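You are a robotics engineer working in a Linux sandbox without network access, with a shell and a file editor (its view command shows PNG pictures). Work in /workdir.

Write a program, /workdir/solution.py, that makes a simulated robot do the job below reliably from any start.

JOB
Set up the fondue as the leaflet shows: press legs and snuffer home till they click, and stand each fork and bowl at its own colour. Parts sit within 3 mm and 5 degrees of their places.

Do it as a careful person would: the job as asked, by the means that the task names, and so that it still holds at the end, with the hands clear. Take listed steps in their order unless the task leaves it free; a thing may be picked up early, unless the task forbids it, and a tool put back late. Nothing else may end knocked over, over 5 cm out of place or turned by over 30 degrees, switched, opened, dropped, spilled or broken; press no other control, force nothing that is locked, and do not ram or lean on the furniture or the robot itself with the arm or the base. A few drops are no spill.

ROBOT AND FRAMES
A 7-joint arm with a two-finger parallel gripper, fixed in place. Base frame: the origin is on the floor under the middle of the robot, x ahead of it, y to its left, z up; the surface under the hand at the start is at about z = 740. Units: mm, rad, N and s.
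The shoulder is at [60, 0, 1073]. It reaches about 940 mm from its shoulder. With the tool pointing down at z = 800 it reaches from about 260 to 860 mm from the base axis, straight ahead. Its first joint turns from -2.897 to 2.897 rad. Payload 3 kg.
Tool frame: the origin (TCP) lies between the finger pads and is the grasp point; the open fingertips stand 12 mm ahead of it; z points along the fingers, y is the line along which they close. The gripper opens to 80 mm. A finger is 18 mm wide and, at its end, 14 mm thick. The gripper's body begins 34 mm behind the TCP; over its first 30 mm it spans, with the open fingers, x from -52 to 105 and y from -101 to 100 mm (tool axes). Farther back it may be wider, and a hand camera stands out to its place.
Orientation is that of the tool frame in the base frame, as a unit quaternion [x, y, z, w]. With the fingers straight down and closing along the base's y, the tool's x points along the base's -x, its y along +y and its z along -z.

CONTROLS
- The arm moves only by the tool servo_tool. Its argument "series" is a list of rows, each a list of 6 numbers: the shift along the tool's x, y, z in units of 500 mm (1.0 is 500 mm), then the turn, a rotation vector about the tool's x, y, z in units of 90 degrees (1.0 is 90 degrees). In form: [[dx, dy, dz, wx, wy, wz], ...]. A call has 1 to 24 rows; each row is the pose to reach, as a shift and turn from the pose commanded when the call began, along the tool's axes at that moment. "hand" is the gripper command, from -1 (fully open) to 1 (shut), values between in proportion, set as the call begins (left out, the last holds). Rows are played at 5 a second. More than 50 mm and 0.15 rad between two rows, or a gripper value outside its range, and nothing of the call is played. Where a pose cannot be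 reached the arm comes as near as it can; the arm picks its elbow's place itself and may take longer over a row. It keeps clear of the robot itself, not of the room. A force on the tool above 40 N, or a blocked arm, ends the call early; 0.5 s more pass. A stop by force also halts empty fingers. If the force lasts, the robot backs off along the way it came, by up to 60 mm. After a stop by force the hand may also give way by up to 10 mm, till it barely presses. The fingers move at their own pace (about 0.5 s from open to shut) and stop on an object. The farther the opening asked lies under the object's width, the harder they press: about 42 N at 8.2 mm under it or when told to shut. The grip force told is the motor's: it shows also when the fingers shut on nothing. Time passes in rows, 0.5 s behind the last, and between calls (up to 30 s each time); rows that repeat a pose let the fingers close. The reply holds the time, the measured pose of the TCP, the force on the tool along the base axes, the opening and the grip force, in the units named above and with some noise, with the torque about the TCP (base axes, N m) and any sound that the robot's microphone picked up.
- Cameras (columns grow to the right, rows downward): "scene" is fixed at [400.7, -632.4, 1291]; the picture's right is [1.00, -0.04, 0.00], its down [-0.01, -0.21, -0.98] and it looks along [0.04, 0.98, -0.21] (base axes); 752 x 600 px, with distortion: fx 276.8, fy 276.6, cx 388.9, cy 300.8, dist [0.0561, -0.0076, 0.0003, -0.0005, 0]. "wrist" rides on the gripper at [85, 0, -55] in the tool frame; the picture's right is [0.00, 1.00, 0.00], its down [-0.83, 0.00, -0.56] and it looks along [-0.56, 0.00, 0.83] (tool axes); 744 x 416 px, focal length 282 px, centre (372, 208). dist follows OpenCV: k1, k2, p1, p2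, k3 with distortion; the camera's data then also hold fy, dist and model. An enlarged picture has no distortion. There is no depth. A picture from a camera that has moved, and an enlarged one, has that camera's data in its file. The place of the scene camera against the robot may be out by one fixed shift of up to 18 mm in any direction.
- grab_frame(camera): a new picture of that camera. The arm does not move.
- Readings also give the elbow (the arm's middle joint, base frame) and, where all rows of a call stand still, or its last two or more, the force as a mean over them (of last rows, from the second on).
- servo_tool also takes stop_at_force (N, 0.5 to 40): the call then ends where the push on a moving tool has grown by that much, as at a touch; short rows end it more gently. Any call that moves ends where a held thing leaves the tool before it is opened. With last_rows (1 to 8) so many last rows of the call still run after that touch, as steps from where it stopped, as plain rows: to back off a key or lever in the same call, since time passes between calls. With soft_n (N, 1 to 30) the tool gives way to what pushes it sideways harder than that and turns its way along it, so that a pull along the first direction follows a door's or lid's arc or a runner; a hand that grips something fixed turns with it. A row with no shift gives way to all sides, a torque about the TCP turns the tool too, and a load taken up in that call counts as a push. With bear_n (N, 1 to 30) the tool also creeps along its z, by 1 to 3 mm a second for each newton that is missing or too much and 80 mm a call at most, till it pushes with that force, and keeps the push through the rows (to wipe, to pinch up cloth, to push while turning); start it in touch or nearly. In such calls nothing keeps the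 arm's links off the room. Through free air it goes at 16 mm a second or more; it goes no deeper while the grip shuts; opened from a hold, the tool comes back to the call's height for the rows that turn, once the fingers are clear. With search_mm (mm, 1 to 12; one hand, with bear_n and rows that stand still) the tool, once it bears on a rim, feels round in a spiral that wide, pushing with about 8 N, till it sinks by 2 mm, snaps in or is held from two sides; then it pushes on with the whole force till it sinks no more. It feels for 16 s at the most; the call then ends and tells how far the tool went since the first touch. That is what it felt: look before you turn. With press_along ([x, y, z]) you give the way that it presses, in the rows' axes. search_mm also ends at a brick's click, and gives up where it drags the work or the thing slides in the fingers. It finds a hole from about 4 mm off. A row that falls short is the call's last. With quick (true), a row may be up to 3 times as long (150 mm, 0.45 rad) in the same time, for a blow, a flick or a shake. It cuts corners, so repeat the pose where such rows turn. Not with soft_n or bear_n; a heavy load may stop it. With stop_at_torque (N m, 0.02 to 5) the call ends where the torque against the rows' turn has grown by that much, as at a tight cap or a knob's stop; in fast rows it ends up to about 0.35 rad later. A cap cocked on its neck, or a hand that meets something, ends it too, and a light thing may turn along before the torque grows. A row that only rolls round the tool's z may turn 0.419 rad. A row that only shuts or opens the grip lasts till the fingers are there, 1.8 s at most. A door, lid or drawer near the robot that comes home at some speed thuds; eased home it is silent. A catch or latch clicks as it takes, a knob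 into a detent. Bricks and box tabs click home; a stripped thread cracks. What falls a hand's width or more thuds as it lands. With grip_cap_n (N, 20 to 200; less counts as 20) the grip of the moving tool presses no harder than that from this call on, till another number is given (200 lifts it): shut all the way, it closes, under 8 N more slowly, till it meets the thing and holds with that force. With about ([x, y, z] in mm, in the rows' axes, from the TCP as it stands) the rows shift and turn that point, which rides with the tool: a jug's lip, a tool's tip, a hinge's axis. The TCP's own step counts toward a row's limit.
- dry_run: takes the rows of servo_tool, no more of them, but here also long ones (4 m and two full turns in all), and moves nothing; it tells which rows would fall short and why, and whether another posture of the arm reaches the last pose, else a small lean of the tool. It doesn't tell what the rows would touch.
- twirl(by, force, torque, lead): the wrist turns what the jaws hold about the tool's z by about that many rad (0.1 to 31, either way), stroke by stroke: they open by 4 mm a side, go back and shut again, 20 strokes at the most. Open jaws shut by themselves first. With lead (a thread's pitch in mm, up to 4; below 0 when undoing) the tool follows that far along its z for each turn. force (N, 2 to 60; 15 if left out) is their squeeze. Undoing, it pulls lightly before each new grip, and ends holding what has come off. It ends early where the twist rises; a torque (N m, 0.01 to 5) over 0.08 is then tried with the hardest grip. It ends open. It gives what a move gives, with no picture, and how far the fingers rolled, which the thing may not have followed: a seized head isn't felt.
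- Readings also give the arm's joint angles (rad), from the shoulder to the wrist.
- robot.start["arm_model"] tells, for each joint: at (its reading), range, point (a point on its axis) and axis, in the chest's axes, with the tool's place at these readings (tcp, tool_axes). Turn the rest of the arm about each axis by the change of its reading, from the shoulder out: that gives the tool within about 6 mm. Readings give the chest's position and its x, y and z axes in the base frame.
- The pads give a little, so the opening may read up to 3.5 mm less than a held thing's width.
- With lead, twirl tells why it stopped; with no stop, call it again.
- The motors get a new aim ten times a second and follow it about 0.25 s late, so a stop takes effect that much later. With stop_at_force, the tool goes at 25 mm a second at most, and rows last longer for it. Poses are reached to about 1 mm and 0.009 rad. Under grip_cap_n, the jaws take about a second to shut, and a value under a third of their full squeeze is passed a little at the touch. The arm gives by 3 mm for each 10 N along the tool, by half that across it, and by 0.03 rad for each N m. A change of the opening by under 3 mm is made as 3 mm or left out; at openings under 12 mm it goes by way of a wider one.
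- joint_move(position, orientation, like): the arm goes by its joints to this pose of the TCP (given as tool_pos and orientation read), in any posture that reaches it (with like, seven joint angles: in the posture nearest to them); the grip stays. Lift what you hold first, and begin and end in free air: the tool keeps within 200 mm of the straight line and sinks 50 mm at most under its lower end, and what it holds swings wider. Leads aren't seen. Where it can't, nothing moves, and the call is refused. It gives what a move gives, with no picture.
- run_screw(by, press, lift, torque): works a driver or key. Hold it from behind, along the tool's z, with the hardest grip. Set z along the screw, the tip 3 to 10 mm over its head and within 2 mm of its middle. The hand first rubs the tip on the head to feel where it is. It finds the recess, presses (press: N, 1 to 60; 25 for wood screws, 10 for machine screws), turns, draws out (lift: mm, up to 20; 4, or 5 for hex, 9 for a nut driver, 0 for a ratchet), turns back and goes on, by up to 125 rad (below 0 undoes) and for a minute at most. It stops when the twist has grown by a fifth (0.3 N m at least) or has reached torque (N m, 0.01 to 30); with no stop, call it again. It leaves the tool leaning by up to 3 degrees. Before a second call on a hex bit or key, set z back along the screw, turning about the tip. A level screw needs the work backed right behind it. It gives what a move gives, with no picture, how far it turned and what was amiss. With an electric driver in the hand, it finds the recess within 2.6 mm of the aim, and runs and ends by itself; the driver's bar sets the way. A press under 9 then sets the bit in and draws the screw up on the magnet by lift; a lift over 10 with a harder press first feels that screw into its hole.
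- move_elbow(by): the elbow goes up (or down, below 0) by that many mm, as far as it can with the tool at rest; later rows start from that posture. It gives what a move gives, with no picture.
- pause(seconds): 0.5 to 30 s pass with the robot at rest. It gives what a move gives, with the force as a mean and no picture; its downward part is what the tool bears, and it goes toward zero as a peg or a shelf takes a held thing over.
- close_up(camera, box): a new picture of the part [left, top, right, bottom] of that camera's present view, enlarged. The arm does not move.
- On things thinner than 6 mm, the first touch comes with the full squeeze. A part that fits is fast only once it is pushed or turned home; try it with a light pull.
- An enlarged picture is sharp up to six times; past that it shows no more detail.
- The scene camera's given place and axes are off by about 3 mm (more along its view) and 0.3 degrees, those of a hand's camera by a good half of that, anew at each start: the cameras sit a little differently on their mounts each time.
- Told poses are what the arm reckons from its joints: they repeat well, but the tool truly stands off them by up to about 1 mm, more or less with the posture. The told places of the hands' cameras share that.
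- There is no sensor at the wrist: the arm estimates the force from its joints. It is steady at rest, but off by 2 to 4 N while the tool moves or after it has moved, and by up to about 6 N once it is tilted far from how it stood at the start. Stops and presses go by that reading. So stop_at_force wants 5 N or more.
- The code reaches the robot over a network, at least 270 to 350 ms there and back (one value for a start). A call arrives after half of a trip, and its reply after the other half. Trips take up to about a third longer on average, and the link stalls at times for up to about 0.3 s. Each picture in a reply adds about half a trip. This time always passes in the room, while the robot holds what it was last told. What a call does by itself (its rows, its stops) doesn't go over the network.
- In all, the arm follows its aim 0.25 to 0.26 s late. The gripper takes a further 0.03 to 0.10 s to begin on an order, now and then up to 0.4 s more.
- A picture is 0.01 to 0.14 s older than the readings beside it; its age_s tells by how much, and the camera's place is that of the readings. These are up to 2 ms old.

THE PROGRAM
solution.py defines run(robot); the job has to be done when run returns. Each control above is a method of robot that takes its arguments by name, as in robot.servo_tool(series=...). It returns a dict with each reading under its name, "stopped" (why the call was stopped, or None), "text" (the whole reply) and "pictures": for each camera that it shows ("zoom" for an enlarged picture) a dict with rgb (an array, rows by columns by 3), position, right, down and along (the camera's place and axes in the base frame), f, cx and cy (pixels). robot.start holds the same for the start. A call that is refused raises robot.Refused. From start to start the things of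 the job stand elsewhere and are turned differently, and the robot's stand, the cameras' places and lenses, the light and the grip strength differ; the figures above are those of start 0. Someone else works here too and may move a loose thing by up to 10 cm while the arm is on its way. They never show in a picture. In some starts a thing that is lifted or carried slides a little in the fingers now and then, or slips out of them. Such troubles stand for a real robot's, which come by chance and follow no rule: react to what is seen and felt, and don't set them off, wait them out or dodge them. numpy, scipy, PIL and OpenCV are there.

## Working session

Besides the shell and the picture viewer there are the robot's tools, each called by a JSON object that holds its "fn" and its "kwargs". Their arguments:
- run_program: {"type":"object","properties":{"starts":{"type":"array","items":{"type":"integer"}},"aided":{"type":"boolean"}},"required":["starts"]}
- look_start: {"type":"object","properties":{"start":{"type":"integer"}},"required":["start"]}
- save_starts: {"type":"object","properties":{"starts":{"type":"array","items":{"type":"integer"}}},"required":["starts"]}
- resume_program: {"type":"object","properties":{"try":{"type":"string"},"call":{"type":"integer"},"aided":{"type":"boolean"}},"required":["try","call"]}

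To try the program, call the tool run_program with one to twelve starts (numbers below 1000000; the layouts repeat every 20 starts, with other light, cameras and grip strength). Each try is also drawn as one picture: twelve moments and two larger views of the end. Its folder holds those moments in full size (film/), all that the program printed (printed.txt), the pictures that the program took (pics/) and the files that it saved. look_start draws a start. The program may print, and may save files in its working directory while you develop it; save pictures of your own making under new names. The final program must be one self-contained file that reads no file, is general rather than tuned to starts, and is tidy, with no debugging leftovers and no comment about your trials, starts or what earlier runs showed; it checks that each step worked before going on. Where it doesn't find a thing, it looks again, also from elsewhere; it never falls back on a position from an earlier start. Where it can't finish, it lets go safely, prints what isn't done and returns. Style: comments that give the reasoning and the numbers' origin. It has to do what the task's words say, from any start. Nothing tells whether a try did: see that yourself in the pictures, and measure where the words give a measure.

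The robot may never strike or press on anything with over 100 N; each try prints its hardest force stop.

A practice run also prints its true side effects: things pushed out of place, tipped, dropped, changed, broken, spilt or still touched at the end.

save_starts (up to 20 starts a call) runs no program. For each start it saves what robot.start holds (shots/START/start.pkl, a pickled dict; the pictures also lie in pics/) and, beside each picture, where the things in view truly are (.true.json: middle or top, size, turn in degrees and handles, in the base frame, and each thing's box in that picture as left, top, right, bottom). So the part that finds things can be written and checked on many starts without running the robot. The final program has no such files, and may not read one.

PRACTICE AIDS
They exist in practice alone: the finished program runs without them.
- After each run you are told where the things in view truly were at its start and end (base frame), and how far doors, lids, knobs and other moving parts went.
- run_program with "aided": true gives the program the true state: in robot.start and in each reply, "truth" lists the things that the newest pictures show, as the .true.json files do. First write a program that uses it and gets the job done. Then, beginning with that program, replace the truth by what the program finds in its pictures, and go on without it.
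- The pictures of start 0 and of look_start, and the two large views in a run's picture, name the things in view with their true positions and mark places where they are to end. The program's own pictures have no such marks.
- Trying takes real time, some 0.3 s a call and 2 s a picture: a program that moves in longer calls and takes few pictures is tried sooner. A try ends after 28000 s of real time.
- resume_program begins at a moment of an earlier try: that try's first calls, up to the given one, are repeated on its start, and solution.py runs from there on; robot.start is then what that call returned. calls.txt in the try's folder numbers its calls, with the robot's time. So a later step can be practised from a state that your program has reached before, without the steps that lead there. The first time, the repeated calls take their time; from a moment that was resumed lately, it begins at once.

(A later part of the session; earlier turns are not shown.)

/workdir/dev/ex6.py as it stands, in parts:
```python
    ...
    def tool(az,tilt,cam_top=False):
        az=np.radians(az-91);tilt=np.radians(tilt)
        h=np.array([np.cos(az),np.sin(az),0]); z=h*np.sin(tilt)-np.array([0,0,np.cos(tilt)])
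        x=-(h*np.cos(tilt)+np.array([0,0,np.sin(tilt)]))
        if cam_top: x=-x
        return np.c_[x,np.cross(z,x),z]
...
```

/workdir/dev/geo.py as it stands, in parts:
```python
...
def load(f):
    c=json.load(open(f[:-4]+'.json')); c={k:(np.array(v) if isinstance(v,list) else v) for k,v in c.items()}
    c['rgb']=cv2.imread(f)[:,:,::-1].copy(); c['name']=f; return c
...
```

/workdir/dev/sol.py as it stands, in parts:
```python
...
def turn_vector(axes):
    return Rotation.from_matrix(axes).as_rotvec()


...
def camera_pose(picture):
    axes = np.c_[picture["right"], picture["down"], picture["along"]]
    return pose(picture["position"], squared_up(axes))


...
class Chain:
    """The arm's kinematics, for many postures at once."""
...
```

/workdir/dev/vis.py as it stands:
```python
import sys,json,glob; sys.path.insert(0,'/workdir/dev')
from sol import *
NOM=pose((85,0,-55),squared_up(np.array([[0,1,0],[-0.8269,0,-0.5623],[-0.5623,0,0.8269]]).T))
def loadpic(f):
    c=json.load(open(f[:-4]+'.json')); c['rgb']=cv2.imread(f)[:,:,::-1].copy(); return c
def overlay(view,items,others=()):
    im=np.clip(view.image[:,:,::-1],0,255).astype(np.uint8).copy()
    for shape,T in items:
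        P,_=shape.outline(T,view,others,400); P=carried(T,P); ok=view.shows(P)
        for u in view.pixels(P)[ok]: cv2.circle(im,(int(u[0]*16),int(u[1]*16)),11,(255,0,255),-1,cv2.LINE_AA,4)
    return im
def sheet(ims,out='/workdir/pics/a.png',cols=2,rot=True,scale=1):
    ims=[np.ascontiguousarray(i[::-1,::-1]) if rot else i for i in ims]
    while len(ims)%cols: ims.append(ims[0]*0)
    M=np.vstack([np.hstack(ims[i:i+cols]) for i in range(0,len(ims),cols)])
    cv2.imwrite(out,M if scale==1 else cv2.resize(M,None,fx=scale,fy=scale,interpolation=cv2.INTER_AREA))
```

```bash
cd /workdir; cat src/e_scene.py; cat dev/s24.py; cat dev/resume.py; cat dev/hook.py
```

```text
# ---------------------------------------------------------------------------------------------
# The parts, how each is held, and what is known of them
# ---------------------------------------------------------------------------------------------

# tool: its pose in the part's frame; width: of what is pinched; opening: for coming down over it.
Grip = namedtuple("Grip", "cost tool width opening")
ROUND = 48  # how many turns about its axis are tried for a part that may stand any way round


def flank_grips(height, width, opening, tilts, outs=(0,), cost=0.0):
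    """Grips across a round part's axis, the first tilt being the best. `out` draws the hand back
    from the axis: for room beside the stove, or for the fingertips over a part that lies flat."""
    return [Grip(cost + abs(tilt - tilts[0]) / 20 + out / 8,
                 tool_pose((-np.sign(tilt) * out, 0, height), 0, tilt * DEG), width, opening)
            for tilt in tilts for out in outs if tilt or not out]


def wall_grips(radius, height, width, opening, bearings, flare=0):
    """Grips from above along the wall of a part that is too wide for the fingers."""
    return [Grip(abs(a - bearings[0]) / 40,
                 spin(a * DEG) @ pose((radius, 0, height), turn((0, flare * DEG, 0)))
                 @ tool_pose((0, 0, 0), side * DEG), width, opening)
            for a in bearings for side in (90, -90)]


class Part(Thing):
    """base, offset: its seat, as the thing that carries it and the place on that (board's axes).
    entry: how far above the seat it first meets that thing. folds: in how many ways it fits.
    rest: its height as it is laid out; girth: its axis's height if it can lie on its side."""

    def __init__(self, name, shape, base, offset, entry, grips, folds=ROUND, clicks=False,
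                 rest=TRAY, girth=None):
        super().__init__(name, shape)
        self.base, self.offset, self.entry, self.grips = base, np.array(offset), entry, grips
        self.folds, self.clicks, self.rest, self.girth = folds, clicks, rest, girth
        # How it looks as it is laid out, after a fall, and in the hand.
        self.packed = self.loose = self.in_hand = shape
        self.untouched = True  # it rests as it was laid out, so its height and tilt are known
        self.last_pose, self.view, self.done = None, None, False
        self.disproved, self.failed_picks = [], []
        self.needs = [base] if isinstance(base, Part) else []
        # How it may be off on its seat (see fit), and the point about which it turns there.
        self.play, self.pivot = (2, 2, 0.7, 0.02, 0.02, 0.03), shape.probe


def make_parts(board, tubes, coasters):
    """The parts in the leaflet's order. Forks and bowls are taken from the far end of their rows,
    so that none has to be carried over one that stands already."""
    burner = Part("burner", BURNER, board, UP * DECK, 6,
                  flank_grips(23, 56, 74, (0, 15, -15, 30, -30, 45, -45)), girth=28)
    snuffer = Part("snuffer", SNUFFER, burner, UP * 26, 9,
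                   flank_grips(25.5, 16, 36, (0,)) + flank_grips(27.5, 16, 36, (12, -12), cost=1)
                   + flank_grips(13, 56, 72, (0, 15, -15, 30, -30, 45, -45), cost=2), clicks=True)
    leg_grips = (flank_grips(64, 13, 28, (0, 12, -12, 24, -24, 36, -36))
                 + flank_grips(58, 13, 28, (-45, 45, -60), (8.5,), cost=2))
    legs = [Part(f"leg {i + 1}", LEG, board, socket + UP * 21, 8, leg_grips, clicks=True, girth=6.5)
            for i, socket in enumerate(SOCKETS)]
    for leg in legs:
        leg.packed = LEG_IN_CUP
    ring = Part("ring", RING, board, UP * 97, 8, wall_grips(62, 10, 22, 34, (0, 20, -20)),
                folds=4, rest=RAILS)
    ring.needs = legs
    pot = Part("pot", POT, ring, UP * 3, 6,
               wall_grips(63.9, 68, 3.4, 24, (90, 65, 115, 40, 140), flare=3), folds=2)
    # With the camera on the handle's side, it looks down along the upright fork at the tube.
    # In the rack the handles are 19 mm apart, so an opening of 17.5 centres a finger between them.
    fork_grips = (flank_grips(174, 12, 17.5, (-70, -62), (2, 8.5))
                  + flank_grips(174, 12, 15, (-70,), (2,), cost=2))
    forks = [Part(f"{colour} fork", fork_shape(colour), board, place + UP * DECK, 55, fork_grips,
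                  rest=24, girth=6) for colour, place in tubes]
    for fork in forks:
        fork.packed = fork.loose = fork_shape(fork.shape.colour, lies=True)
        fork.in_hand = HELD_FORK
        fork.play, fork.pivot = (1, 1, 0.3, 0.06, 0.06, 0.01), UP * 27
    bowl_grips = flank_grips(29, 56, 68, (30, 24), (4,)) + flank_grips(29, 56, 68, (-46,), (4,), 1)
    bowls = [Part(f"{colour} bowl", bowl_shape(colour), board, place + UP * DECK, 6, bowl_grips)
             for colour, place in coasters]
    return [burner, snuffer, *legs, ring, pot, *forks, *bowls]


# How far a pose may be off (see fit): on a known level face, or resting in any way.
ROUGH = (5, 5, 4, 1e-4, 1e-4, 0.04)
LEVEL = (3, 3, 0.5, 0.003, 0.003, 0.05)
ASKEW = (3, 3, 4, 0.1, 0.1, 0.1)
MATCH, SURE = 0.45, 0.66  # the least score of a true match, and one that no false match reaches


class Scene:
    """What is known about the table."""

    def __init__(self, shoulder):
        self.shoulder = shoulder
        self.board, self.parts, self.fittings = Thing("board", BOARD), [], []
        self.floor_spots = []  # where wide parts stood on a tray's bare floor

    @property
    def forks(self):
        return self.parts[8:14]

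    def things(self, but=None):
        return [thing for thing in (self.board, *self.parts, *self.fittings)
                if thing.pose is not None and thing is not but]

    def relief(self, but=None):
        """A part that is being looked for still counts where it was last."""
        lost = [Thing(part.name, part.shape, part.last_pose) for part in self.parts
                if part.last_pose is not None]
        return Relief(self.board.pose, self.things(but) + lost, self.shoulder)

    def seat(self, part, like=None):
        """Where the part belongs; of the ways it fits there, the one nearest to `like`."""
        axes = self.board.pose[:3, :3]
        if like is not None:
            angle = turn_vector(axes.T @ upright(like)[:3, :3])[2]
            off = 0 if part.folds == ROUND else wrapped(angle, 2 * np.pi / part.folds)
            axes = axes @ turn(UP * (angle - off))
        return pose(part.base.pose[:3, 3] + self.board.pose[:3, :3] @ part.offset, axes)

    def vacant_spots(self, part):
        """Poses on the trays at which a part with a wide foot can stand now."""
        return [T for T in self.floor_spots if part.shape.solids[0, 4] > 20 and not any(
            norm(other.hull[:, :2] - T[:2, 3], axis=1).min() < 45 for other in self.things())]

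    def shift(self, thing, T):
        """Gives a thing a new pose; what has been set on it goes along."""
        for part in self.parts:
            if part.done and part.base is thing:
                self.shift(part, T @ inv(thing.pose) @ part.pose)
        thing.pose = T

    def refined(self, views, thing, T, spread, shape=None, frame=None):
        """The thing's pose near T, and its score in the last view."""
        shape = shape or thing.shape
        frame = pose(carried(T, shape.probe)) if frame is None else frame
        others = [other for other in self.things(thing)
                  if not (shape is LEG_IN_CUP and other.shape is CUP)
                  and any(view.overlapping([other], carried(T, shape.hull)) for view in views)]
        T = match(views, shape, T, spread, others, frame)
        return T, score(views[-1], shape, T, others)

    def ruled_out(self, part, T):
        """Whether the part can't be at T: something else is there, or a look has disproved it."""
        axis = carried(T, np.outer(np.linspace(0.1, 0.9, 9), UP * part.shape.height))
        return (axis[:, 2].min() < self.board.pose[2, 3] - 3
                or any(other.shape.holds(carried(inv(other.pose), axis), 2).mean() > 0.3
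                       for other in self.things(part) if other.shape is not CUP)
                or any(norm(axis[4] - place) < 12 for place in part.disproved))

    def postures(self, part, anyhow):
        """The ways in which the part may rest, as poses with its probe over the origin."""
        table, yaw = self.board.pose[2, 3], bearing(self.board.pose[:3, 0])
        floors = [TRAY / 2, DECK] if anyhow else []
        turns = np.arange(0, 360, 7.5) * DEG
        spins = [0] if part.folds == ROUND else turns[:ROUND // part.folds:2]
        if part.entry > 20:  # a fork cannot stand on its tines
            found = [lying(yaw + a, table + part.rest)
                     for a in (turns if anyhow else np.arange(-102, -77, 4) * DEG)]
        else:
            found = [spin(yaw + a, UP * (table + z)) for a in spins for z in {part.rest, *floors}]
        if anyhow:
            found += [spin(yaw + a, UP * self.seat(part)[2, 3]) for a in spins]
        if part.girth:
            found += [lying(a, table + z + part.girth) for a in turns for z in floors]
        return [shifted(T, -carried(T, part.shape.probe) * (1, 1, 0)) for T in found]

    def candidates(self, view, part, centre, reach, anyhow):
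        """Likely poses of the part within reach of centre, with their scores, the best first."""
        shape, view = part.loose if anyhow else part.packed, view.without(self.things(part))
        found = [self.refined([view], part, T, ASKEW if anyhow else LEVEL, shape)
                 for T in sweep(view, shape, self.postures(part, anyhow), centre, reach,
                                3.3 if anyhow else 2.5, 6)]
        return sorted((f for f in found if not self.ruled_out(part, f[0])), key=lambda f: -f[1])


def places_by_colour(views, board, places, spots, colours):
    """Pairs each colour with the place on the board whose spots show the most of it."""
    votes = np.zeros((len(places), len(colours)))
    for view in views:
        for i, place in enumerate(places):
            at = view.index(view.pixels(carried(board, place + spots)))
            votes[i] += [np.mean(view.painted(colour)[at] > 0) for colour in colours]
    return [(colours[k], places[i]) for i, k in zip(*linear_sum_assignment(-votes))]


def calibrated(views, board, told_mount):
    """The board's pose and the camera's true mount that best explain all views. In each view the
    board is first fitted freely; its edges' pixels there are what is to be explained."""
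    seen = []
    for view in views:
        T = match([view], BOARD, board, (4, 4, 4, 0.01, 0.01, 0.02), (), board)
        T = fit([view], BOARD, T, (6, 6, 6, 0.03, 0.03, 0.03), (), T, (1.5, 0.8))
        points = BOARD.outline(T, view, most=100)[0]
        points = points[view.shows(carried(T, points))]
        if score(view, BOARD, T) > 0.7 * MATCH:
            seen.append((view, points, view.pixels(carried(T, points))))

    def unpacked(x):
        # The mount is good to about 1.5 mm and 0.003 rad; the board lies level.
        return (shifted(board, 10 * x[:3]) @ spin(0.05 * x[3]),
                told_mount @ pose(1.5 * x[4:7], turn(0.003 * x[7:])))

    def misses(x):
        T, mount = unpacked(x)
        out = [x]
        for view, points, pixels in seen:
            view.remount(mount)
            # All of a view's points share the error of the arm's pose, about half a pixel.
            out.append((view.pixels(carried(T, points)) - pixels).ravel()
                       / (0.5 * np.sqrt(len(points) / 4)))
        return np.concatenate(out)

    return unpacked(least_squares(misses, np.zeros(10)).x)
RESUME['survey']=0
def SCRIPT(j):
    arm,sc=j.arm,j.scene
    B=j.board.pose=j.board.pose@pose((1.6,-0.8,0))
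    for p in sc.parts[:8]: p.pose=sc.seat(p); p.done=True; p.untouched=False
    sc.parts=sc.parts[:14]
    for f,yaw,ld in zip(sc.forks,(53,67,82,75,68,37),(-37,-20,-2,-12,-12,141)):
        f.untouched=False
        f.pose=pose(sc.seat(f)[:3,3],B[:3,:3]@turn(np.cross(UP,heading(ld*DEG))*5*DEG)@turn(UP*yaw*DEG))
    cam=dict(position=[401.3,-636.3,1283.4],right=[0.996,-0.0899,0.0],down=[-0.0576,-0.6386,-0.7674],along=[0.069,0.7643,-0.6412])
    def truth(part):
        s=sc.seat(part)[:3,3]
        f=[t for t in _S['truth'] if 'fork' in t['name'] and norm(np.array(t['centre'][:2])-s[:2])<20]
        return [((arm.tool[:2,:2].T@(np.array(t['centre'][:2])-s[:2])).round(1).tolist(),t.get('tilt',0),round(wrapped(t['yaw']*DEG-bearing(arm.tool[:3,0]),np.pi)/DEG)) for t in f]
    def scene_zoom(part):
        v=carried(inv(camera_pose(cam)),sc.seat(part)[:3,3]+UP*130); u=np.array([388.9,300.8])+271.6*v[:2]/v[2]*(1+0.0561*(v[:2]**2).sum()/v[2]**2)
        arm.robot.close_up(camera='scene',box=[int(u[0]-62),int(u[1]-50),int(u[0]+63),int(u[1]+50)]); return _S['n']
    def cycle(part,variant):
        plan=j.righting_plan(part); prior=part.pose.copy()
        if not across_points(plan.tool): _p('NOT ALIGNED')
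        j.take(part,plan); px=(arm.tool[:3,:3]@np.array([1,0,0]))*(1,1,0); t0=truth(part); n0=scene_zoom(part)
        like=plan.place@inv(plan.tool)
        if variant in 'BC':
            arm.move([shifted(arm.aim,part.pose[:3,2]*64)],10)
            arm.correct(shifted(sc.seat(part,like),UP*64)@inv(j.held),0.6,j.held[:3,3],0.005)
            part.pose=arm.tool@j.held
            view=arm.view(carried(part.pose,circle(0,0,0,30,8)[0])); j.see_base(view,j.board); nv=view.n
            view=arm.view(part.hull)
            part.pose=sc.refined([view],part,part.pose,(0.1,0.4,0.5,0.01,1e-3,1e-3),frame=view.tool)[0]; j.held=inv(view.tool)@part.pose
            arm.correct(shifted(sc.seat(part,like),UP*64)@inv(j.held),0.6,j.held[:3,3],0.005)
            _p('HIGH',truth(part),'tipview',nv,'scene',scene_zoom(part))
            arm.lower((arm.tool@j.held)[2,3]-sc.seat(part)[2,3]-(1.5 if variant=='B' else 0.0),6)
            arm.correct(shifted(sc.seat(part,like),UP*(1.5 if variant=='B' else 0))@inv(j.held),0.6,j.held[:3,3],0.005)
        else:
            j.centre_fork(part,plan)
        n1=scene_zoom(part); part.pose=arm.tool@j.held; t1=truth(part)
        bel=(arm.tool[:3,:3].T@(part.pose[:3,3]-sc.seat(part)[:3,3])).round(1),(np.array([part.pose[:3,2]@unit(arm.tool[:3,k]*(1,1,0)) for k in (0,1)])/DEG).round(2)
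        if variant=='K':
            s=1 if _S['n']%2 else -1
            arm.move([part.pose@pose(axes=turn((0,s*2.5*DEG,0)))@inv(j.held)],4)
        j.let_go(part,22)
        j.seen_at_seat(part,[arm.view(part.hull)]); top=carried(inv(arm.tool)@part.pose,UP*201); t2=truth(part)
        _p('TRIAL',part.name,variant,'prior x %.1f y %.1f'%(prior[:3,2]@px/DEG,prior[:3,2]@unit(arm.tool[:3,1]*(1,1,0))/DEG),t0,'| believed tip,lean',*bel,t1,'scene',n0,n1,'| top',top[:2].round(1),t2)
        if abs(top[0])<8 and abs(top[1])>3:
            side=np.sign(top[1])*unit(arm.tool[:3,1]*(1,1,0))
            for _ in range(5):
                past=(arm.tool[:3,3]-part.pose[:3,3])@side
                arm.play([shifted(arm.aim,-side*np.clip(past,0.6,2))]*2,hand=hand_for(13))
                side=j.followed_pad(part); _p('  CAGED',carried(inv(arm.tool)@part.pose,UP*201).round(1),truth(part))
                if side is None: break
        arm.rise(34,15); j.seen_at_seat(part,[arm.view(part.hull)])
    red,blue=sc.forks[5],sc.forks[4]
    k=0
    for part,n in ((red,6),(blue,16)):
        for i in range(n):
            try:
                if lean(part.pose)<1*DEG: cycle(part,'K')
                else: cycle(part,'BCAB'[k%4]); k+=1
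            except Mishap as m:
                _p('FAILED',m); j.held=None; arm.fingers(24); arm.rise(60); j.seen_at_seat(part,[arm.view(part.hull)])
"""resume.py RUN DONE [script.py]: builds a dev solution that goes on from a resumed moment of RUN with DONE parts in place"""
from rp import *
import base64,os
r=Run(int(sys.argv[1])); os.system('/workdir/dev/build.sh dev')
st=dict(r.log[0][2]); st['pictures']={k:dict(v,rgb=None) for k,v in st['pictures'].items()}
with open('/workdir/solution.py','a') as f:
    f.write('\nRESUME=%r\n'%dict(start=base64.b64encode(pickle.dumps(st)),B=r.B.tolist(),mount=r.mount.tolist(),done=int(sys.argv[2])))
    if len(sys.argv)>3: f.write(open(sys.argv[3]).read())


# ======================= DEV HOOK (never part of the final program) =======================
import pickle as _pk, time as _tm, functools as _ft, traceback as _tb
_T0=_tm.time(); _S={'n':0,'job':None,'views':0,'truth':{}, 'log':[]}
def _b(T):
    j=_S['job']
    if T is None: return 'None'
    B=j.board.pose if j.board.pose is not None else np.eye(4); L=inv(B)@T
    return '(%.1f %.1f %.1f lean %.1f yaw %.0f)'%(*L[:3,3],lean(L)/DEG,bearing(L[:3,0])/DEG)
def _p(*a): print('[%d %.0fs]'%(_S['n'],_tm.time()-_T0),*a,flush=True)
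class _Rec:
    def __init__(s,r): s.r=r; s.start=r.start; s.Refused=r.Refused; _S['log'].append(('start',{},s.slim(r.start)))
    def slim(s,d):
        d=dict(d)
        if 'pictures' in d: d['pictures']={k:dict(v,rgb=cv2.imencode('.png',np.asarray(v['rgb']))[1]) for k,v in d['pictures'].items() if k!='scene'}
        return d
    def __getattr__(s,k):
        def f(**kw):
            _S['n']+=1
            try: d=getattr(s.r,k)(**kw)
            except s.Refused as e:
                _S['log'].append((k,kw,{})); _p('   REFUSED',k,e,{a:np.round(b,2).tolist() for a,b in kw.items() if a in('position','like')},'from',_S['job'].arm.joints); raise
            _S['log'].append((k,kw,s.slim(d)))
            if d.get('truth'): _S['truth']=d['truth']
            heard=[l for l in d['text'].split('\n') if l.startswith('heard')]
            if d.get('stopped') or heard: _p('   ',k,'STOP',(d.get('stopped') or '')[:75],heard,'z',d['tool_pos'][2],'gap',d['finger_gap'])
            return d
        return f
def _wrap(cls,name,after=None,before=None):
    g=getattr(cls,name) if cls else globals()[name]
    @_ft.wraps(g)
    def f(*a,**k):
        if before: before(*a,**k)
        t=_tm.time()
        try: r=g(*a,**k)
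        except Mishap as m:
            if not getattr(m,'told',0): _p('MISHAP in',name,m); m.told=1
            raise
        if after: after(r,_tm.time()-t,*a,**k)
        return r
    if cls: setattr(cls,name,f)
    else: globals()[name]=f
def _draw(view,shape,T,others=(),col=(255,0,255)):
    if not hasattr(view,'dbg'): return
    P,_=shape.outline(T,view,others,400); P=carried(T,P)
    if len(P):
        for u in view.pixels(P)[view.shows(P)]: cv2.circle(view.dbg,(int(u[0]*16),int(u[1]*16)),12,col,-1,cv2.LINE_AA,4)
    cv2.imwrite('ov%03d.jpg'%view.n,view.dbg[::-1,::-1])
def _view(r,t,arm,*a,**k):
    r.n=_S['n']; r.dbg=np.clip(r.image[:,:,::-1],0,255).astype(np.uint8).copy(); cv2.imwrite('ov%03d.jpg'%r.n,r.dbg[::-1,::-1])
def _refined(r,t,sc,views,thing,T,spread,shape=None,*a,**k):
    if _S.get('quiet'): return
    _p('   see',thing.name,'v%d'%getattr(views[-1],'n',-1),_b(r[0]),'score %.2f'%r[1],'moved',(r[0][:3,3]-T[:3,3]).round(1)); _draw(views[-1],shape or thing.shape,r[0],sc.things(thing))
def _cand(r,t,sc,view,part,*a):
    _S['quiet']=0; _p('   cand',part.name,'v%d %.1fs'%(view.n,t),' | '.join('%s %.2f'%(_b(T),v) for T,v in r[:3]))
    if r: _draw(view,part.shape,r[0][0])
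def _held(r,t,job,view,part,*a):
    D=job.held@inv(_S['h0']); _p('   held',part.name,'v%d'%view.n,'shift',D[:3,3].round(1),'turn',(turn_vector(D[:3,:3])/DEG).round(1),'score %.2f'%score(view,a[0],view.tool@job.held,job.scene.things(part)),_b(part.pose)); _draw(view,part.shape,view.tool@job.held,col=(0,255,0))
def _plan(r,t,job,part,*a,**k):
    if not r.grip: return _p('PLAN',part.name,_b(part.pose),'NONE %.1fs'%t)
    _p('PLAN',part.name,_b(part.pose),'%.1fs cost %.2f grip %.2f'%(t,r.cost,r.grip.cost),'pick',_b(part.pose@r.tool),'end',_b(r.way[-1]),'n',len(r.way))
_wrap(Arm,'view',_view); _wrap(Scene,'refined',_refined); _wrap(Scene,'candidates',_cand,lambda *a:_S.update(quiet=1))
_wrap(Job,'see_held',_held,lambda job,*a:_S.update(h0=job.held.copy())); _wrap(Job,'plan',_plan)
_wrap(Job,'__init__',before=lambda j,r:_S.update(job=j))
_wrap(Job,'study_board',lambda r,t,j:_p('BOARD',j.board.pose[:3,3].round(1),'%.2f'%(bearing(j.board.pose[:3,0])/DEG),'mount',(inv(j.arm.told_mount)@j.arm.mount)[:3,3].round(2),turn_vector((inv(j.arm.told_mount)@j.arm.mount)[:3,:3]).round(4),[p.name for p in j.scene.parts[8:]]))
_wrap(Job,'survey',lambda r,t,j:_p('SURVEY missing',[p.name for p in j.scene.parts if p.pose is None]))
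_wrap(Job,'take',lambda r,t,j,p,*a:_p('  took gap',j.arm.gap,'held',(j.held@a[0].tool)[:3,3].round(1)))
_wrap(Job,'align',lambda r,t,j,p,*a:_p('  aligned off',((j.arm.tool@j.held)[:3,3]-j.scene.seat(p)[:3,3]).round(1),'lean %.1f'%(lean(j.arm.tool@j.held)/DEG)))
_wrap(Job,'put',lambda r,t,j,p,*a:_p('  put off',((j.arm.tool@j.held)[:3,3]-j.scene.seat(p)[:3,3]).round(1)))
_wrap(Job,'check',lambda r,t,j,p,*a:_p('  SITS',p.name,r,'off',(p.middle-carried(j.scene.seat(p),p.shape.middle)).round(1) if p.pose is not None else None))
_wrap(Job,'righting_plan',lambda r,t,j,p:_p('PLANR',p.name,_b(p.pose),'%.1fs cost %.2f'%(t,r.cost),_b(r.pick)))
_wrap(Job,'seen_at_seat',lambda r,t,j,p,v:_p('  at seat',r,'off',(p.middle-carried(j.scene.seat(p),p.shape.middle)).round(1),'lean %.1f'%(lean(p.pose)/DEG),*(('tip',(p.pose[:3,3]-j.scene.seat(p)[:3,3]).round(1),'top in tool',carried(inv(j.arm.tool)@p.pose,UP*201).round(1),'tcp-tip %.1f'%((j.arm.tool[:3,3]-p.pose[:3,3])@unit(j.arm.tool[:3,1]*(1,1,0)))) if p in j.scene.forks else ())))
_wrap(Arm,'reaches',lambda r,t,a,w:r or _p('   DRY',_S['log'][-1][2]['text']))
_wrap(Arm,'jump',lambda r,t,a,T,q:_p('   jump err',abs(a.joints-q).max().round(2)))
_wrap(Job,'followed_pad',lambda r,t,j,p:_p('  PAD',None if r is None else (r@j.arm.tool[:3,1]).round(),'gap',j.arm.gap))
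_wrap(Job,'centre_fork',lambda r,t,j,p,pl:_p('  centred',(p.pose[:3,3]-j.scene.seat(p)[:3,3]).round(1),'lean',(j.arm.tool[:3,:3].T@p.pose[:3,2]/DEG).round(2)[:2],'%.2f'%(lean(p.pose)/DEG),'tool lean %.2f'%(180-lean(j.arm.tool)/DEG),'offset %.0f'%(np.arcsin(pl.tool[0,1])/DEG)))
for _n in ('balance','tip_over','bring','let_go','ascend','relay','look_at','go','find','hunt'): _wrap(Job,_n)
_run=run
def _resume(robot):
    import base64
    st=_pk.loads(base64.b64decode(RESUME['start'])); st['pictures']={k:dict(v,rgb=np.zeros((416,744,3),np.uint8)) for k,v in st['pictures'].items()}
    now=robot.start; rec=_Rec(robot); rec.start=st; _S['log'][0]=('start',{},rec.slim(st))
    j=Job(rec); j.arm.read(dict(now,stopped=None)); j.arm.aim=j.arm.tool; j.arm.clicks=0
    j.board.pose=np.array(RESUME['B']); j.arm.mount=np.array(RESUME['mount'])
    _p('BOARD',j.board.pose[:3,3].round(1),'%.2f'%(bearing(j.board.pose[:3,0])/DEG),'mount',(inv(j.arm.told_mount)@j.arm.mount)[:3,3].round(2),turn_vector((inv(j.arm.told_mount)@j.arm.mount)[:3,:3]).round(4))
    j.scene.parts=make_parts(j.board,list(zip(FORK_COLOURS,TUBES)),list(zip(BOWL_COLOURS,COASTERS)))
    for p in j.scene.parts[:RESUME['done']]: p.pose=j.scene.seat(p); p.done=True; p.untouched=False
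    if RESUME.get('survey',1): j.survey()
    if 'SCRIPT' in globals(): SCRIPT(j)
    else: j.finish()
def run(robot):
    try:
        if globals().get('RESUME'): _resume(robot)
        elif globals().get('ONLY_SURVEY'):
            j=Job(_Rec(robot)); j.find_board(); j.study_board(); j.survey()
        else: _run(_Rec(robot))
    except Exception: print(_tb.format_exc())
    finally:
        _pk.dump(_S['log'],open('log.pkl','wb')); _p('END cpu %.0f'%_tm.process_time())
```

```bash
cd /workdir; grep -E 'TRIAL|HIGH|CAGED|FAILED' runs/024_start3/printed.txt | cut -c1-260; cat dev/rs.py; cat dev/rp.py; dev/x <<'E'
import pickle
log=pickle.load(open('/workdir/runs/024_start3/log.pkl','rb'))
for k,kw,d in log[20:60]:
    if d.get('truth'):
        print([t for t in d['truth'] if 'fork' in t['name']][:3]); break
E
```

```text
[19 39s] HIGH [([1.6, 0.3], 0, 25)] tipview 16 scene 19
[23 55s] TRIAL red fork B prior x -1.2 y -4.9 [([-2.3, -6.2], 5, 25)] | believed tip,lean [-0.4 -0.4 -1.5] [ 0.11 -0.2 ] [([1.5, -0.7], 0, 25)] scene 11 21 | top [-0.2  1.2] [([0.7, 0.4], 0, 25)]
[42 92s] TRIAL red fork K prior x 0.1 y 0.1 [([0.5, 0.5], 0, 26)] | believed tip,lean [-2.  -0.8 -1.2] [-0.18 -0.23] [([-0.6, -0.5], 0, 26)] scene 33 39 | top [7.  1.6] [([6.4, -0.4], 5, 26)]
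[65 134s] HIGH [([0.5, 0.6], 0, 25)] tipview 59 scene 65
[72 159s] TRIAL red fork C prior x 5.1 y 0.1 [([6.5, 0.5], 5, 27)] | believed tip,lean [-0.2 -0.1 -0. ] [0.32 0.35] [([1.6, 1.5], 1, 26)] scene 55 70 | top [4.8 5.1] [([4.1, 3.0], 3, 26)]
[77 169s]   CAGED [13.1 -0.2  0.3] [([6.8, -0.5], 5, 26)]
[95 204s] TRIAL red fork A prior x 5.1 y 0.1 [([6.5, 0.9], 5, 24)] | believed tip,lean [-1.9 -0.4 -1.3] [-0.09  0.29] [([-0.5, 0.6], 0, 25)] scene 88 93 | top [-16.   -2.9] [([-7.5, -0.8], 5, 26)]
[115 240s] HIGH [([2.6, 0.5], 0, 26)] tipview 111 scene 115
[117 248s] FAILED stopped in row 5: the force on the tool passed its limit at 44 N (the readings are from after the stop)
[124 258s] FAILED it is not where it was
[147 291s] HIGH [([2.1, 0.9], 1, 18)] tipview 142 scene 147
[155 312s] TRIAL blue fork B prior x 1.7 y 4.7 [([3.0, 7.2], 6, 17)] | believed tip,lean [-0.2  0.6 -1.3] [-0.33  0.08] [([-0.0, 1.4], 0, 19)] scene 136 153 | top [-14.7   3.2] [([-7.6, 2.9], 5, 19)]
"""rs.py RUN: one line per righting attempt"""
import sys,re,glob
for f in sys.argv[1:]:
  txt=open(glob.glob('/workdir/runs/%03d_*'%int(f))[0]+'/printed.txt').read().split('\n'); out='';on=False;last=None
  for l in txt:
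    if 'PLANR' in l:
        m=re.search(r'\[(\d+) (\d+)s\] PLANR (\w+) fork \(.*?lean (\S+) yaw (\S+)\).*cost (\S+)',l); out+='\n[%s %ss] %s lean %s yaw %s cost %s:'%m.groups(); on=True
    elif not on: continue
    elif 'centred' in l: m=re.search(r'centred (\[.*?\]) lean \[.*?\] (\S+) tool lean (\S+) offset (\S+)',l); out+=' c%s l%s tl%s o%s |'%tuple(re.sub(r'\s+',' ',g) for g in m.groups())
    elif 'at seat' in l and 'top in' in l: last=re.search(r'top in tool \[\s*(\S+)\s+(\S+)\s.*tcp-tip (\S+)',l).groups()
    elif 'PAD' in l: out+=' (%s,%s;%s)%s'%(*last,'S' if 'None' in l else '')
    elif 'SITS' in l: out+=' => '+l.split('fork')[-1].strip(); on=False
    elif 'MISHAP' in l: out+=' !!'+l[-50:]
  print(out)
"""offline access to a run's log"""
from vis import *
import pickle,time
np.set_printoptions(precision=2,suppress=True,linewidth=200)
class Run:
    def __init__(s,name):
        s.dir=glob.glob('/workdir/runs/%03d_*'%name)[0] if isinstance(name,int) else name
        s.log=pickle.load(open(s.dir+'/log.pkl','rb'))
        class R: start=s.full(0)
        s.job=Job(R()); s.told=s.job.arm.told_mount
        import re
        m=re.search(r'BOARD \[(.*?)\] (\S+) mount \[(.*?)\] \[(.*?)\]',open(s.dir+'/printed.txt').read())
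        f=lambda x:np.array(x.split(),float)
        s.B=spin(float(m[2])*DEG,f(m[1])); s.iB=inv(s.B); s.mount=s.told@pose(f(m[3]),turn(f(m[4])))
        s.job.board.pose=s.B; s.job.arm.mount=s.mount; s.scene=s.job.scene
        s.scene.parts=s.P=make_parts(s.job.board,list(zip(FORK_COLOURS,TUBES)),list(zip(BOWL_COLOURS,COASTERS)))
    def full(s,n):
        d=dict(s.log[n][2]); d['pictures']={k:dict(v,rgb=cv2.imdecode(v['rgb'],1)) for k,v in d.get('pictures',{}).items()}; return d
    def view(s,n):
        d=s.full(n); gap=[x[2]['finger_gap'] for x in s.log[:n+1] if 'finger_gap' in x[2]][-1]
        return View(d['pictures'].get('zoom') or d['pictures']['wrist'],s.told,s.mount,gap)
    def b(s,T):
        L=s.iB@T; return '(%.1f %.1f %.1f lean %.1f yaw %.1f)'%(*L[:3,3],lean(L)/DEG,bearing(L[:3,0])/DEG)
[{'name': 'fondue fork', 'centre': [450.0, 440.0, 867.0], 'size': [12.0, 12.0, 210.0], 'yaw': 18.0, 'tilt': 0, 'foot_top_z': [762.0, 972.0]}, {'name': 'fondue fork', 'centre': [498.0, 433.0, 865.0], 'size': [12.0, 12.0, 210.0], 'yaw': 29.0, 'tilt': 5, 'foot_top_z': [760.0, 970.0]}, {'name': 'fondue fork', 'centre': [537.0, 417.0, 865.0], 'size': [12.0, 12.0, 210.0], 'yaw': 29.0, 'tilt': 3, 'foot_top_z': [760.0, 970.0]}]
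```

```bash
cd /workdir; python3 dev/rs.py 22 | cut -c1-220; echo; python3 dev/rs.py 23 | cut -c1-200
```

```text
[169 573s] red lean 4.8 yaw 37 cost 0.19: => True off [ 0.1 -0.7 -0.2]
[187 621s] blue lean 5.4 yaw 68 cost 1.38: => False off [-5.7 -2.6 -0.3]
[221 694s] blue lean 4.6 yaw 68 cost 3.33: => False off [ 5.4 -6.6 -0.2]
[246 745s] blue lean 5.9 yaw 67 cost 1.40: => False off [-6.  -1.6  0.1]
[278 817s] blue lean 4.8 yaw 67 cost 3.28: => False off [ 4.8 -3.5  0.1]
[305 870s] blue lean 2.4 yaw 67 cost 2.60: => False off [3.8 1.9 0.3]
[337 940s] blue lean 2.0 yaw 69 cost 0.75: => False off [ 7.3  2.5 -0.1]
[364 1000s] green lean 2.7 yaw 75 cost 3.26: => False off [3.2 0.8 0.2]
[395 1060s] green lean 1.2 yaw 73 cost 3.82: => False off [ 7.4  1.  -0.2]
[420 1114s] green lean 4.7 yaw 74 cost 2.07: => False off [ 6.4 -6.8 -0.3]
[450 1180s] green lean 6.2 yaw 74 cost 3.20: => True off [ 0.4 -0.9  0.1]
[468 1225s] yellow lean 6.2 yaw 82 cost 2.68: => False off [-3.2 -6.2  0.3]
[506 1318s] yellow lean 5.0 yaw 83 cost 0.02: => False off [-4.6  5.6 -0.8]
[530 1380s] yellow lean 6.2 yaw 82 cost 8.25: => False off [-5.8 -1.3 -0. ]
[568 1478s] yellow lean 5.0 yaw 82 cost 0.02: => False off [ 8. -7.  0.]
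[597 1542s] yellow lean 6.3 yaw 79 cost 2.70: => False off [8.2 2.7 0.1]
[640 1651s] yellow lean 4.9 yaw 79 cost 0.29: => False off [ 8.2 -7.6 -0.5]
[668 1718s] purple lean 4.9 yaw 67 cost 4.75: => False off [-1.8 -7.4 -0.1]
[701 1800s] purple lean 5.0 yaw 67 cost 3.20: => True off [ 1.1 -0.4  0. ]
[724 1853s] white lean 6.2 yaw 53 cost 0.74: => False off [-5.8 -2.  -0.1]
[747 1902s] white lean 4.9 yaw 53 cost 0.59: => False off [ 1.2  6.9 -0.5]
[778 1971s] white lean 6.2 yaw 52 cost 7.60: => False off [-5.5 -3.  -0.3]
[805 2026s] white lean 4.8 yaw 53 cost 0.26: => False off [ 1.5  3.5 -0.1]
[831 2084s] white lean 2.4 yaw 53 cost 3.80: => True off [1.5 0.5 0.4]
[971 2400s] blue lean 4.6 yaw 68 cost 0.72: => True off [ 0.8  0.2 -0.2]
[988 2439s] yellow lean 6.3 yaw 79 cost 3.82: => False off [1.7 7.7 0.5]
[1017 2498s] yellow lean 4.9 yaw 81 cost 0.63: => False off [ 9.  -0.2  0.4]
[1056 2585s] yellow lean 5.2 yaw 81 cost 1.76: => True off [ 0.8  0.  -0. ]
[1082 2656s] white lean 0.1 yaw 55 cost 1.33: => False off [ 8.  -0.3  0.1]
[1106 2699s] white lean 4.9 yaw 54 cost 0.04: => False off [ 0.5 -4.4  0.5]
[1138 2765s] white lean 1.6 yaw 52 cost 0.64: => False off [-6.6  0.1  0.3]
[1167 2822s] white lean 5.0 yaw 51 cost 1.42: => False off [ 1.1 -8.5  0.2]
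[1198 2883s] white lean 6.3 yaw 50 cost 0.64: => False off [-6.9  0.5  0.3]
[1226 2943s] white lean 5.1 yaw 49 cost 1.19: => False off [ 0.8  8.6 -0.4]
[1294 3091s] white lean 6.2 yaw 50 cost 7.59: => False off [-2.3  5.3  0.6]
[1320 3156s] white lean 3.6 yaw 50 cost 1.39: => False off [5.8 5.8 0.2]
[1347 3216s] white lean 5.3 yaw 51 cost 0.64: => False off [-4.8  4.9  0.3]
[1378 3305s] white lean 4.9 yaw 50 cost 0.02: => True off [ 0.1 -0.6  0.1]


[0 396s] red lean 5.0 yaw 37 cost 0.17: c[0.5 0.2 1.2] l0.48 tl0.46 o-0 | (-2.,-2.2;-2.0) (11.8,0.7;-0.5)S => False off [ 5.3 -0.9 -0.2]
[31 442s] red lean 3.0 yaw 39 cost 0.09: c[0.1 0.4 1.2] l0.43 tl0.36 o-0 | (-16.,-6.6;-2.0)S => False off [-5.4  4.8  0.1]
[57 478s] red lean 4.9 yaw 39 cost 0.09: c[ 0. -0.3 1.6] l0.29 tl0.16 o-0 | (2.2,2.7;0.8) (-0.9,0.5;0.0)S => True off [ 0.2 -0.4 -0.7]
[80 514s] blue lean 5.0 yaw 68 cost 0.65: c[ 0.2 -0. 2.1] l0.04 tl0.00 o-0 | (-15.4,-4.5;-1.5)S => False off [-7.4 -0.3  0.2]
[109 550s] blue lean 4.9 yaw 68 cost 0.85: c[ 0.7 -0.4 1.6] l0.50 tl0.11 o-0 | (-16.2,2.6;0.4)S => False off [ 5.4  4.3 -0.2]
[134 582s] blue lean 4.7 yaw 69 cost 0.10: c[-0.2 -0.1 1.2] l0.19 tl0.16 o-0 | (-14.6,0.6;0.1)S => False off [-6.2 -3.1 -0.3]
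[165 625s] blue lean 4.7 yaw 69 cost 0.75: c[0.4 0.2 0.6] l0.00 tl0.26 o-0 | (-16.5,2.5;1.4)S => False off [ 5.5  4.6 -0.3]
[191 658s] blue lean 4.8 yaw 69 cost 0.10: c[-0.5 0. 1.8] l0.19 tl0.16 o-0 | (-16.4,5.5;-0.1)S => False off [-5.4 -5.1 -0.2]
[221 696s] blue lean 5.0 yaw 69 cost 0.75: c[ 0.4 -0.1 1.4] l0.32 tl0.23 o-0 | (-14.4,-0.6;0.5)S => False off [6.3 2.6 0.1]
[248 736s] green lean 5.0 yaw 75 cost 6.68: c[-1. -0.1 2.1] l0.56 tl0.47 o-45 | => False off [-2.8 -4.3 -0.1]
[273 789s] green lean 2.7 yaw 11 cost 0.04: c[ 0.4 -0.1 1.8] l0.18 tl0.11 o-0 | (-15.4,-4.3;0.9)S => False off [-4.3  5.5  0.1]
[299 829s] green lean 4.7 yaw 11 cost 0.66: c[0.2 0.6 1.5] l0.16 tl0.26 o-0 | (14.8,2.6;0.2)S => False off [ 5.4 -4.8  0.2]
[324 867s] green lean 5.1 yaw 11 cost 0.14: c[0. 0.2 0.9] l0.03 tl0.23 o-0 | (-0.1,0.2;0.2)S => True off [-0.   0.   0.1]
[344 899s] yellow lean 5.0 yaw 82 cost 1.32: c[-0.6 0.9 1.7] l0.39 tl0.34 o-0 | (0.3,3.1;0.7) (6.,3.1;0.6) (6.1,0.9;-0.9)S => False off [ 2.2  2.6 -0.2]
[378 958s] yellow lean 2.1 yaw 84 cost 2.09: c[-0.4 0.4 1.1] l0.21 tl0.16 o-0 | (-15.7,-0.7;-0.3)S => False off [5.8 4.1 0.1]
[402 996s] yellow lean 4.7 yaw 86 cost 1.35: c[0.2 0.4 0.2] l0.36 tl0.16 o-0 | (-2.2,0.8;-0.5)S => True off [0.4 0.5 0.1]
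[426 1042s] purple lean 4.9 yaw 68 cost 1.23: c[-0.3 -0.2 0.6] l0.49 tl0.36 o-0 | (15.4,-1.4;0.9)S => False off [6.3 2.5 0. ]
[458 1092s] purple lean 4.8 yaw 67 cost 1.34: c[ 0.3 -0.8 1.7] l0.22 tl0.36 o-0 | (14.8,0.9;1.1)S => False off [-6.7 -2.1 -0.1]
[485 1137s] purple lean 4.9 yaw 67 cost 1.35: !!148s] MISHAP in take it is not between the fingers => False off [-6.6 -2.4  0.1]
[504 1163s] purple lean 4.9 yaw 66 cost 1.31: c[ 0.2 -0.1 1.5] l0.32 tl0.23 o-0 | (14.1,-0.4;0.5)S => False off [6.5 2.2 0. ]
[533 1209s] purple lean 4.8 yaw 67 cost 1.34: c[0.2 0.5 2.1] l0.27 tl0.41 o-0 | (12.5,1.3;-0.1)S => False off [-6.  -1.7  0.3]
[558 1248s] purple lean 4.0 yaw 66 cost 1.35: !!260s] MISHAP in take it is not between the fingers
[569 1264s] white lean 4.9 yaw 54 cost 0.63: c[-0.2 0.3 2.1] l0.49 tl0.36 o-0 | (5.5,0.1;0.0)S => False off [-4.  -0.6  0.2]
[596 1308s] white lean 2.3 yaw 54 cost 1.35: c[-0.3 -0.4 1. ] l0.44 tl0.36 o-0 | (1.,-0.1;0.5)S => True off [-0.  -0.4  0.3]
[640 1371s] blue lean 4.6 yaw 68 cost 3.14: c[-0.4 -0.5 1.4] l0.06 tl0.36 o-10 | (-14.7,0.5;0.1)S => False off [-6.7 -1.5  0.1]
[665 1406s] blue lean 4.8 yaw 68 cost 0.69: c[-0.4 0.1 1.2] l0.43 tl0.26 o-0 | (12.9,-0.1;0.5)S => False off [ 6.3  2.9 -0. ]
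[695 1455s] blue lean 4.8 yaw 68 cost 3.54: c[-0.5 0.4 1.1] l0.29 tl0.70 o10 | (-15.4,-0.5;-0.7)S => False off [ 6.9  1.3 -0.1]
[721 1497s] blue lean 4.9 yaw 66 cost 3.18: c[-0. -0. 1.6] l0.11 tl0.26 o10 | (-14.9,0.8;0.3)S => False off [ 6.9  1.8 -0.4]
[751 1541s] blue lean 4.7 yaw 65 cost 3.18: c[0. 0.2 1.5] l0.07 tl0.11 o10 | (-17.,-2.7;0.5)S => False off [ 7.3  0.2 -0.4]
[781 1586s] blue lean 5.0 yaw 63 cost 3.19: c[-0.3 0.5 2. ] l0.52 tl0.41 o10 | (-17.3,-3.3;-1.8)S => False off [ 7.6 -0.6 -0.2]
[807 1631s] purple lean 4.2 yaw 68 cost 1.32: !!642s] MISHAP in take it is not between the fingers => False off [-6.5 -1.5  0.4]
[827 1657s] purple lean 4.6 yaw 69 cost 1.32: c[-0.2 -0.2 2. ] l0.32 tl0.16 o-0 | (-14.3,3.8;-0.1)S => False off [-5.7 -4.4 -0.2]
[858 1707s] purple lean 4.9 yaw 68 cost 5.74: !![862 1712s] MISHAP in take it is not where it was => False off [-5.6 -4.5  0.1]
[874 1728s] purple lean 4.9 yaw 68 cost 5.72: c[ 0.1 -0.6 1.3] l0.29 tl0.16 o-0 | (15.4,0.7;-0.2)S => False off [ 6.6  2.  -0.2]
[902 1775s] purple lean 4.8 yaw 68 cost 1.37: c[ 0.4 -0.5 1.8] l0.11 tl0.46 o-0 | (-0.8,-2.8;0.5) (0.6,2.;1.4) (-0.5,2.;0.0) (-0.6,-2.8;-1.0) (-0.5,1.9;0.2) (13.7,-0.7;-0.2)S => False off [-6.1 -3.6  
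[942 1865s] purple lean 4.8 yaw 68 cost 2.75: !!877s] MISHAP in take it is not between the fingers => True off [ 0.9  0.3 -0.8]
[977 1910s] blue lean 5.3 yaw 62 cost 3.13: c[-0.6 -0.2 1.9] l0.28 tl0.26 o-10 | (-0.4,0.;0.5)S => True off [-0.7 -0.3 -0.4]
[998 1948s] purple lean 4.8 yaw 69 cost 3.66: c[ 0.1 -1. 0.6] l0.23 tl0.26 o-10 | (14.4,-0.4;-0.6)S => False off [6.9 1.3 0. ]
[1028 2000s] purple lean 4.8 yaw 69 cost 0.77: c[ 0.4 -0.4 1.3] l0.15 tl0.41 o-0 | (-15.3,-2.1;-0.1)S => False off [6.8 1.5 0.1]
[1055 2048s] purple lean 4.7 yaw 67 cost 0.74: c[-0.1 0.1 2. ] l0.24 tl0.16 o-0 | (-17.4,1.;-0.5)S => False off [-6.4 -2.6 -0.3]
[1083 2092s] purple lean 4.8 yaw 65 cost 2.74: !![1087 2097s] MISHAP in take it is not where it was => False off [-6.5 -2.7 -0.1]
[1099 2111s] purple lean 4.9 yaw 65 cost 2.71: c[ 0.5 -0.4 0.4] l0.19 tl0.11 o-0 | (-0.4,0.7;-0.4)S => True off [ 1.1 -0.4  0.2]
```

```bash
cd /workdir; ls runs/024_start3 | head -40 | tr '\n' ' '; ls runs/024_start3/pics | head -60 | tr '\n' ' '; cat dev/mont.py; dev/x <<'E'
import pickle,numpy as np
from vis import *
for s in (900001,900002,900003,900004,900005,900006,0,5):
    try: st=pickle.load(open('/workdir/shots/%d/start.pkl'%s,'rb'))
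    except Exception as e: print(s,e); continue
    ch=Chain(st); cam=camera_pose(st['pictures']['wrist']); M=inv(ch.tool)@cam
    print(s,M[:3,3].round(2),turn_vector(M[:3,:3]).round(4),st['pictures']['wrist']['f'],st['pictures']['wrist']['rgb'].shape,(ch.tool[:3,3]-st['tool_pos']).round(2))
E
```

```text
calls.txt film film.png log.pkl ov004.jpg ov008.jpg ov016.jpg ov017.jpg ov023.jpg ov025.jpg ov028.jpg ov031.jpg ov038.jpg ov042.jpg ov044.jpg ov047.jpg ov051.jpg ov059.jpg ov060.jpg ov072.jpg ov075.jpg ov077.jpg ov079.jpg ov082.jpg ov085.jpg ov092.jpg ov095.jpg ov097.jpg ov101.jpg ov104.jpg ov111.jpg ov112.jpg ov120.jpg ov124.jpg ov127.jpg ov130.jpg ov134.jpg ov142.jpg ov143.jpg ov155.jpg 440_wrist.json 440_wrist.png 444_wrist.json 444_wrist.png 447_zoom.json 447_zoom.png 452_zoom.json 452_zoom.png 453_zoom.json 453_zoom.png 455_zoom.json 455_zoom.png 457_zoom.json 457_zoom.png 459_zoom.json 459_zoom.png 461_zoom.json 461_zoom.png 464_wrist.json 464_wrist.png 468_wrist.json 468_wrist.png 470_zoom.json 470_zoom.png 475_zoom.json 475_zoom.png 476_zoom.json 476_zoom.png 479_zoom.json 479_zoom.png 481_zoom.json 481_zoom.png 484_wrist.json 484_wrist.png 488_wrist.json 488_wrist.png 492_zoom.json 492_zoom.png 496_zoom.json 496_zoom.png 497_zoom.json 497_zoom.png 503_zoom.json 503_zoom.png 508_zoom.json 508_zoom.png 510_zoom.json 510_zoom.png 513_zoom.json 513_zoom.png 515_zoom.json 515_zoom.png 517_zoom.json 517_zoom.png 520_wrist.json 520_wrist.png 523_wrist.json 523_wrist.png 526_zoom.json 526_zoom.png import sys,glob
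from PIL import Image, ImageDraw
def mont(fs,out,cols=2,rot=0,scale=1.0):
    ims=[Image.open(f).convert('RGB').rotate(rot) for f in fs]
    w=int(max(i.size[0] for i in ims)*scale);h=int(max(i.size[1] for i in ims)*scale)
    M=Image.new('RGB',(w*cols,h*((len(fs)+cols-1)//cols)))
    for i,(f,im) in enumerate(zip(fs,ims)):
        if scale!=1: im=im.resize((int(im.size[0]*scale),int(im.size[1]*scale)),Image.LANCZOS)
        ImageDraw.Draw(im).text((3,3),f.split('/')[-1],fill=(255,0,255))
        M.paste(im,((i%cols)*w,(i//cols)*h))
    M.save(out)
if __name__=='__main__':
    out=sys.argv[1];cols=int(sys.argv[2]);rot=int(sys.argv[3]);scale=float(sys.argv[4])
    mont(sys.argv[5:],out,cols,rot,scale)
900001 [ 85.97   0.17 -54.35] [-0.4679 -0.4695  1.52  ] 281.8 (416, 744, 3) [-0.17 -0.2   0.  ]
900002 [ 8.429e+01  2.000e-02 -5.471e+01] [-0.4689 -0.4688  1.5199] 281.8 (416, 744, 3) [ 0.  -0.1 -0.1]
900003 [ 85.69  -0.62 -54.87] [-0.4684 -0.4685  1.52  ] 281.8 (416, 744, 3) [ 0.17 -0.25 -0.1 ]
900004 [ 84.38   0.41 -54.51] [-0.467  -0.4675  1.5188] 281.8 (416, 744, 3) [-0.02  0.02  0.1 ]
900005 [ 83.93   0.44 -54.65] [-0.468  -0.4683  1.5182] 281.8 (416, 744, 3) [-0.41  0.12  0.1 ]
900006 [ 84.26  -0.33 -54.61] [-0.4685 -0.4692  1.519 ] 281.8 (416, 744, 3) [ 0.16  0.22 -0.1 ]
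0 [ 85.08  -0.79 -54.53] [-0.468  -0.4673  1.5203] 281.8 (416, 744, 3) [-0.2 -0.1 -0. ]
5 [ 85.05   0.56 -54.48] [-0.4682 -0.4695  1.5193] 281.8 (416, 744, 3) [ 0.2 -0.1  0.2]
```

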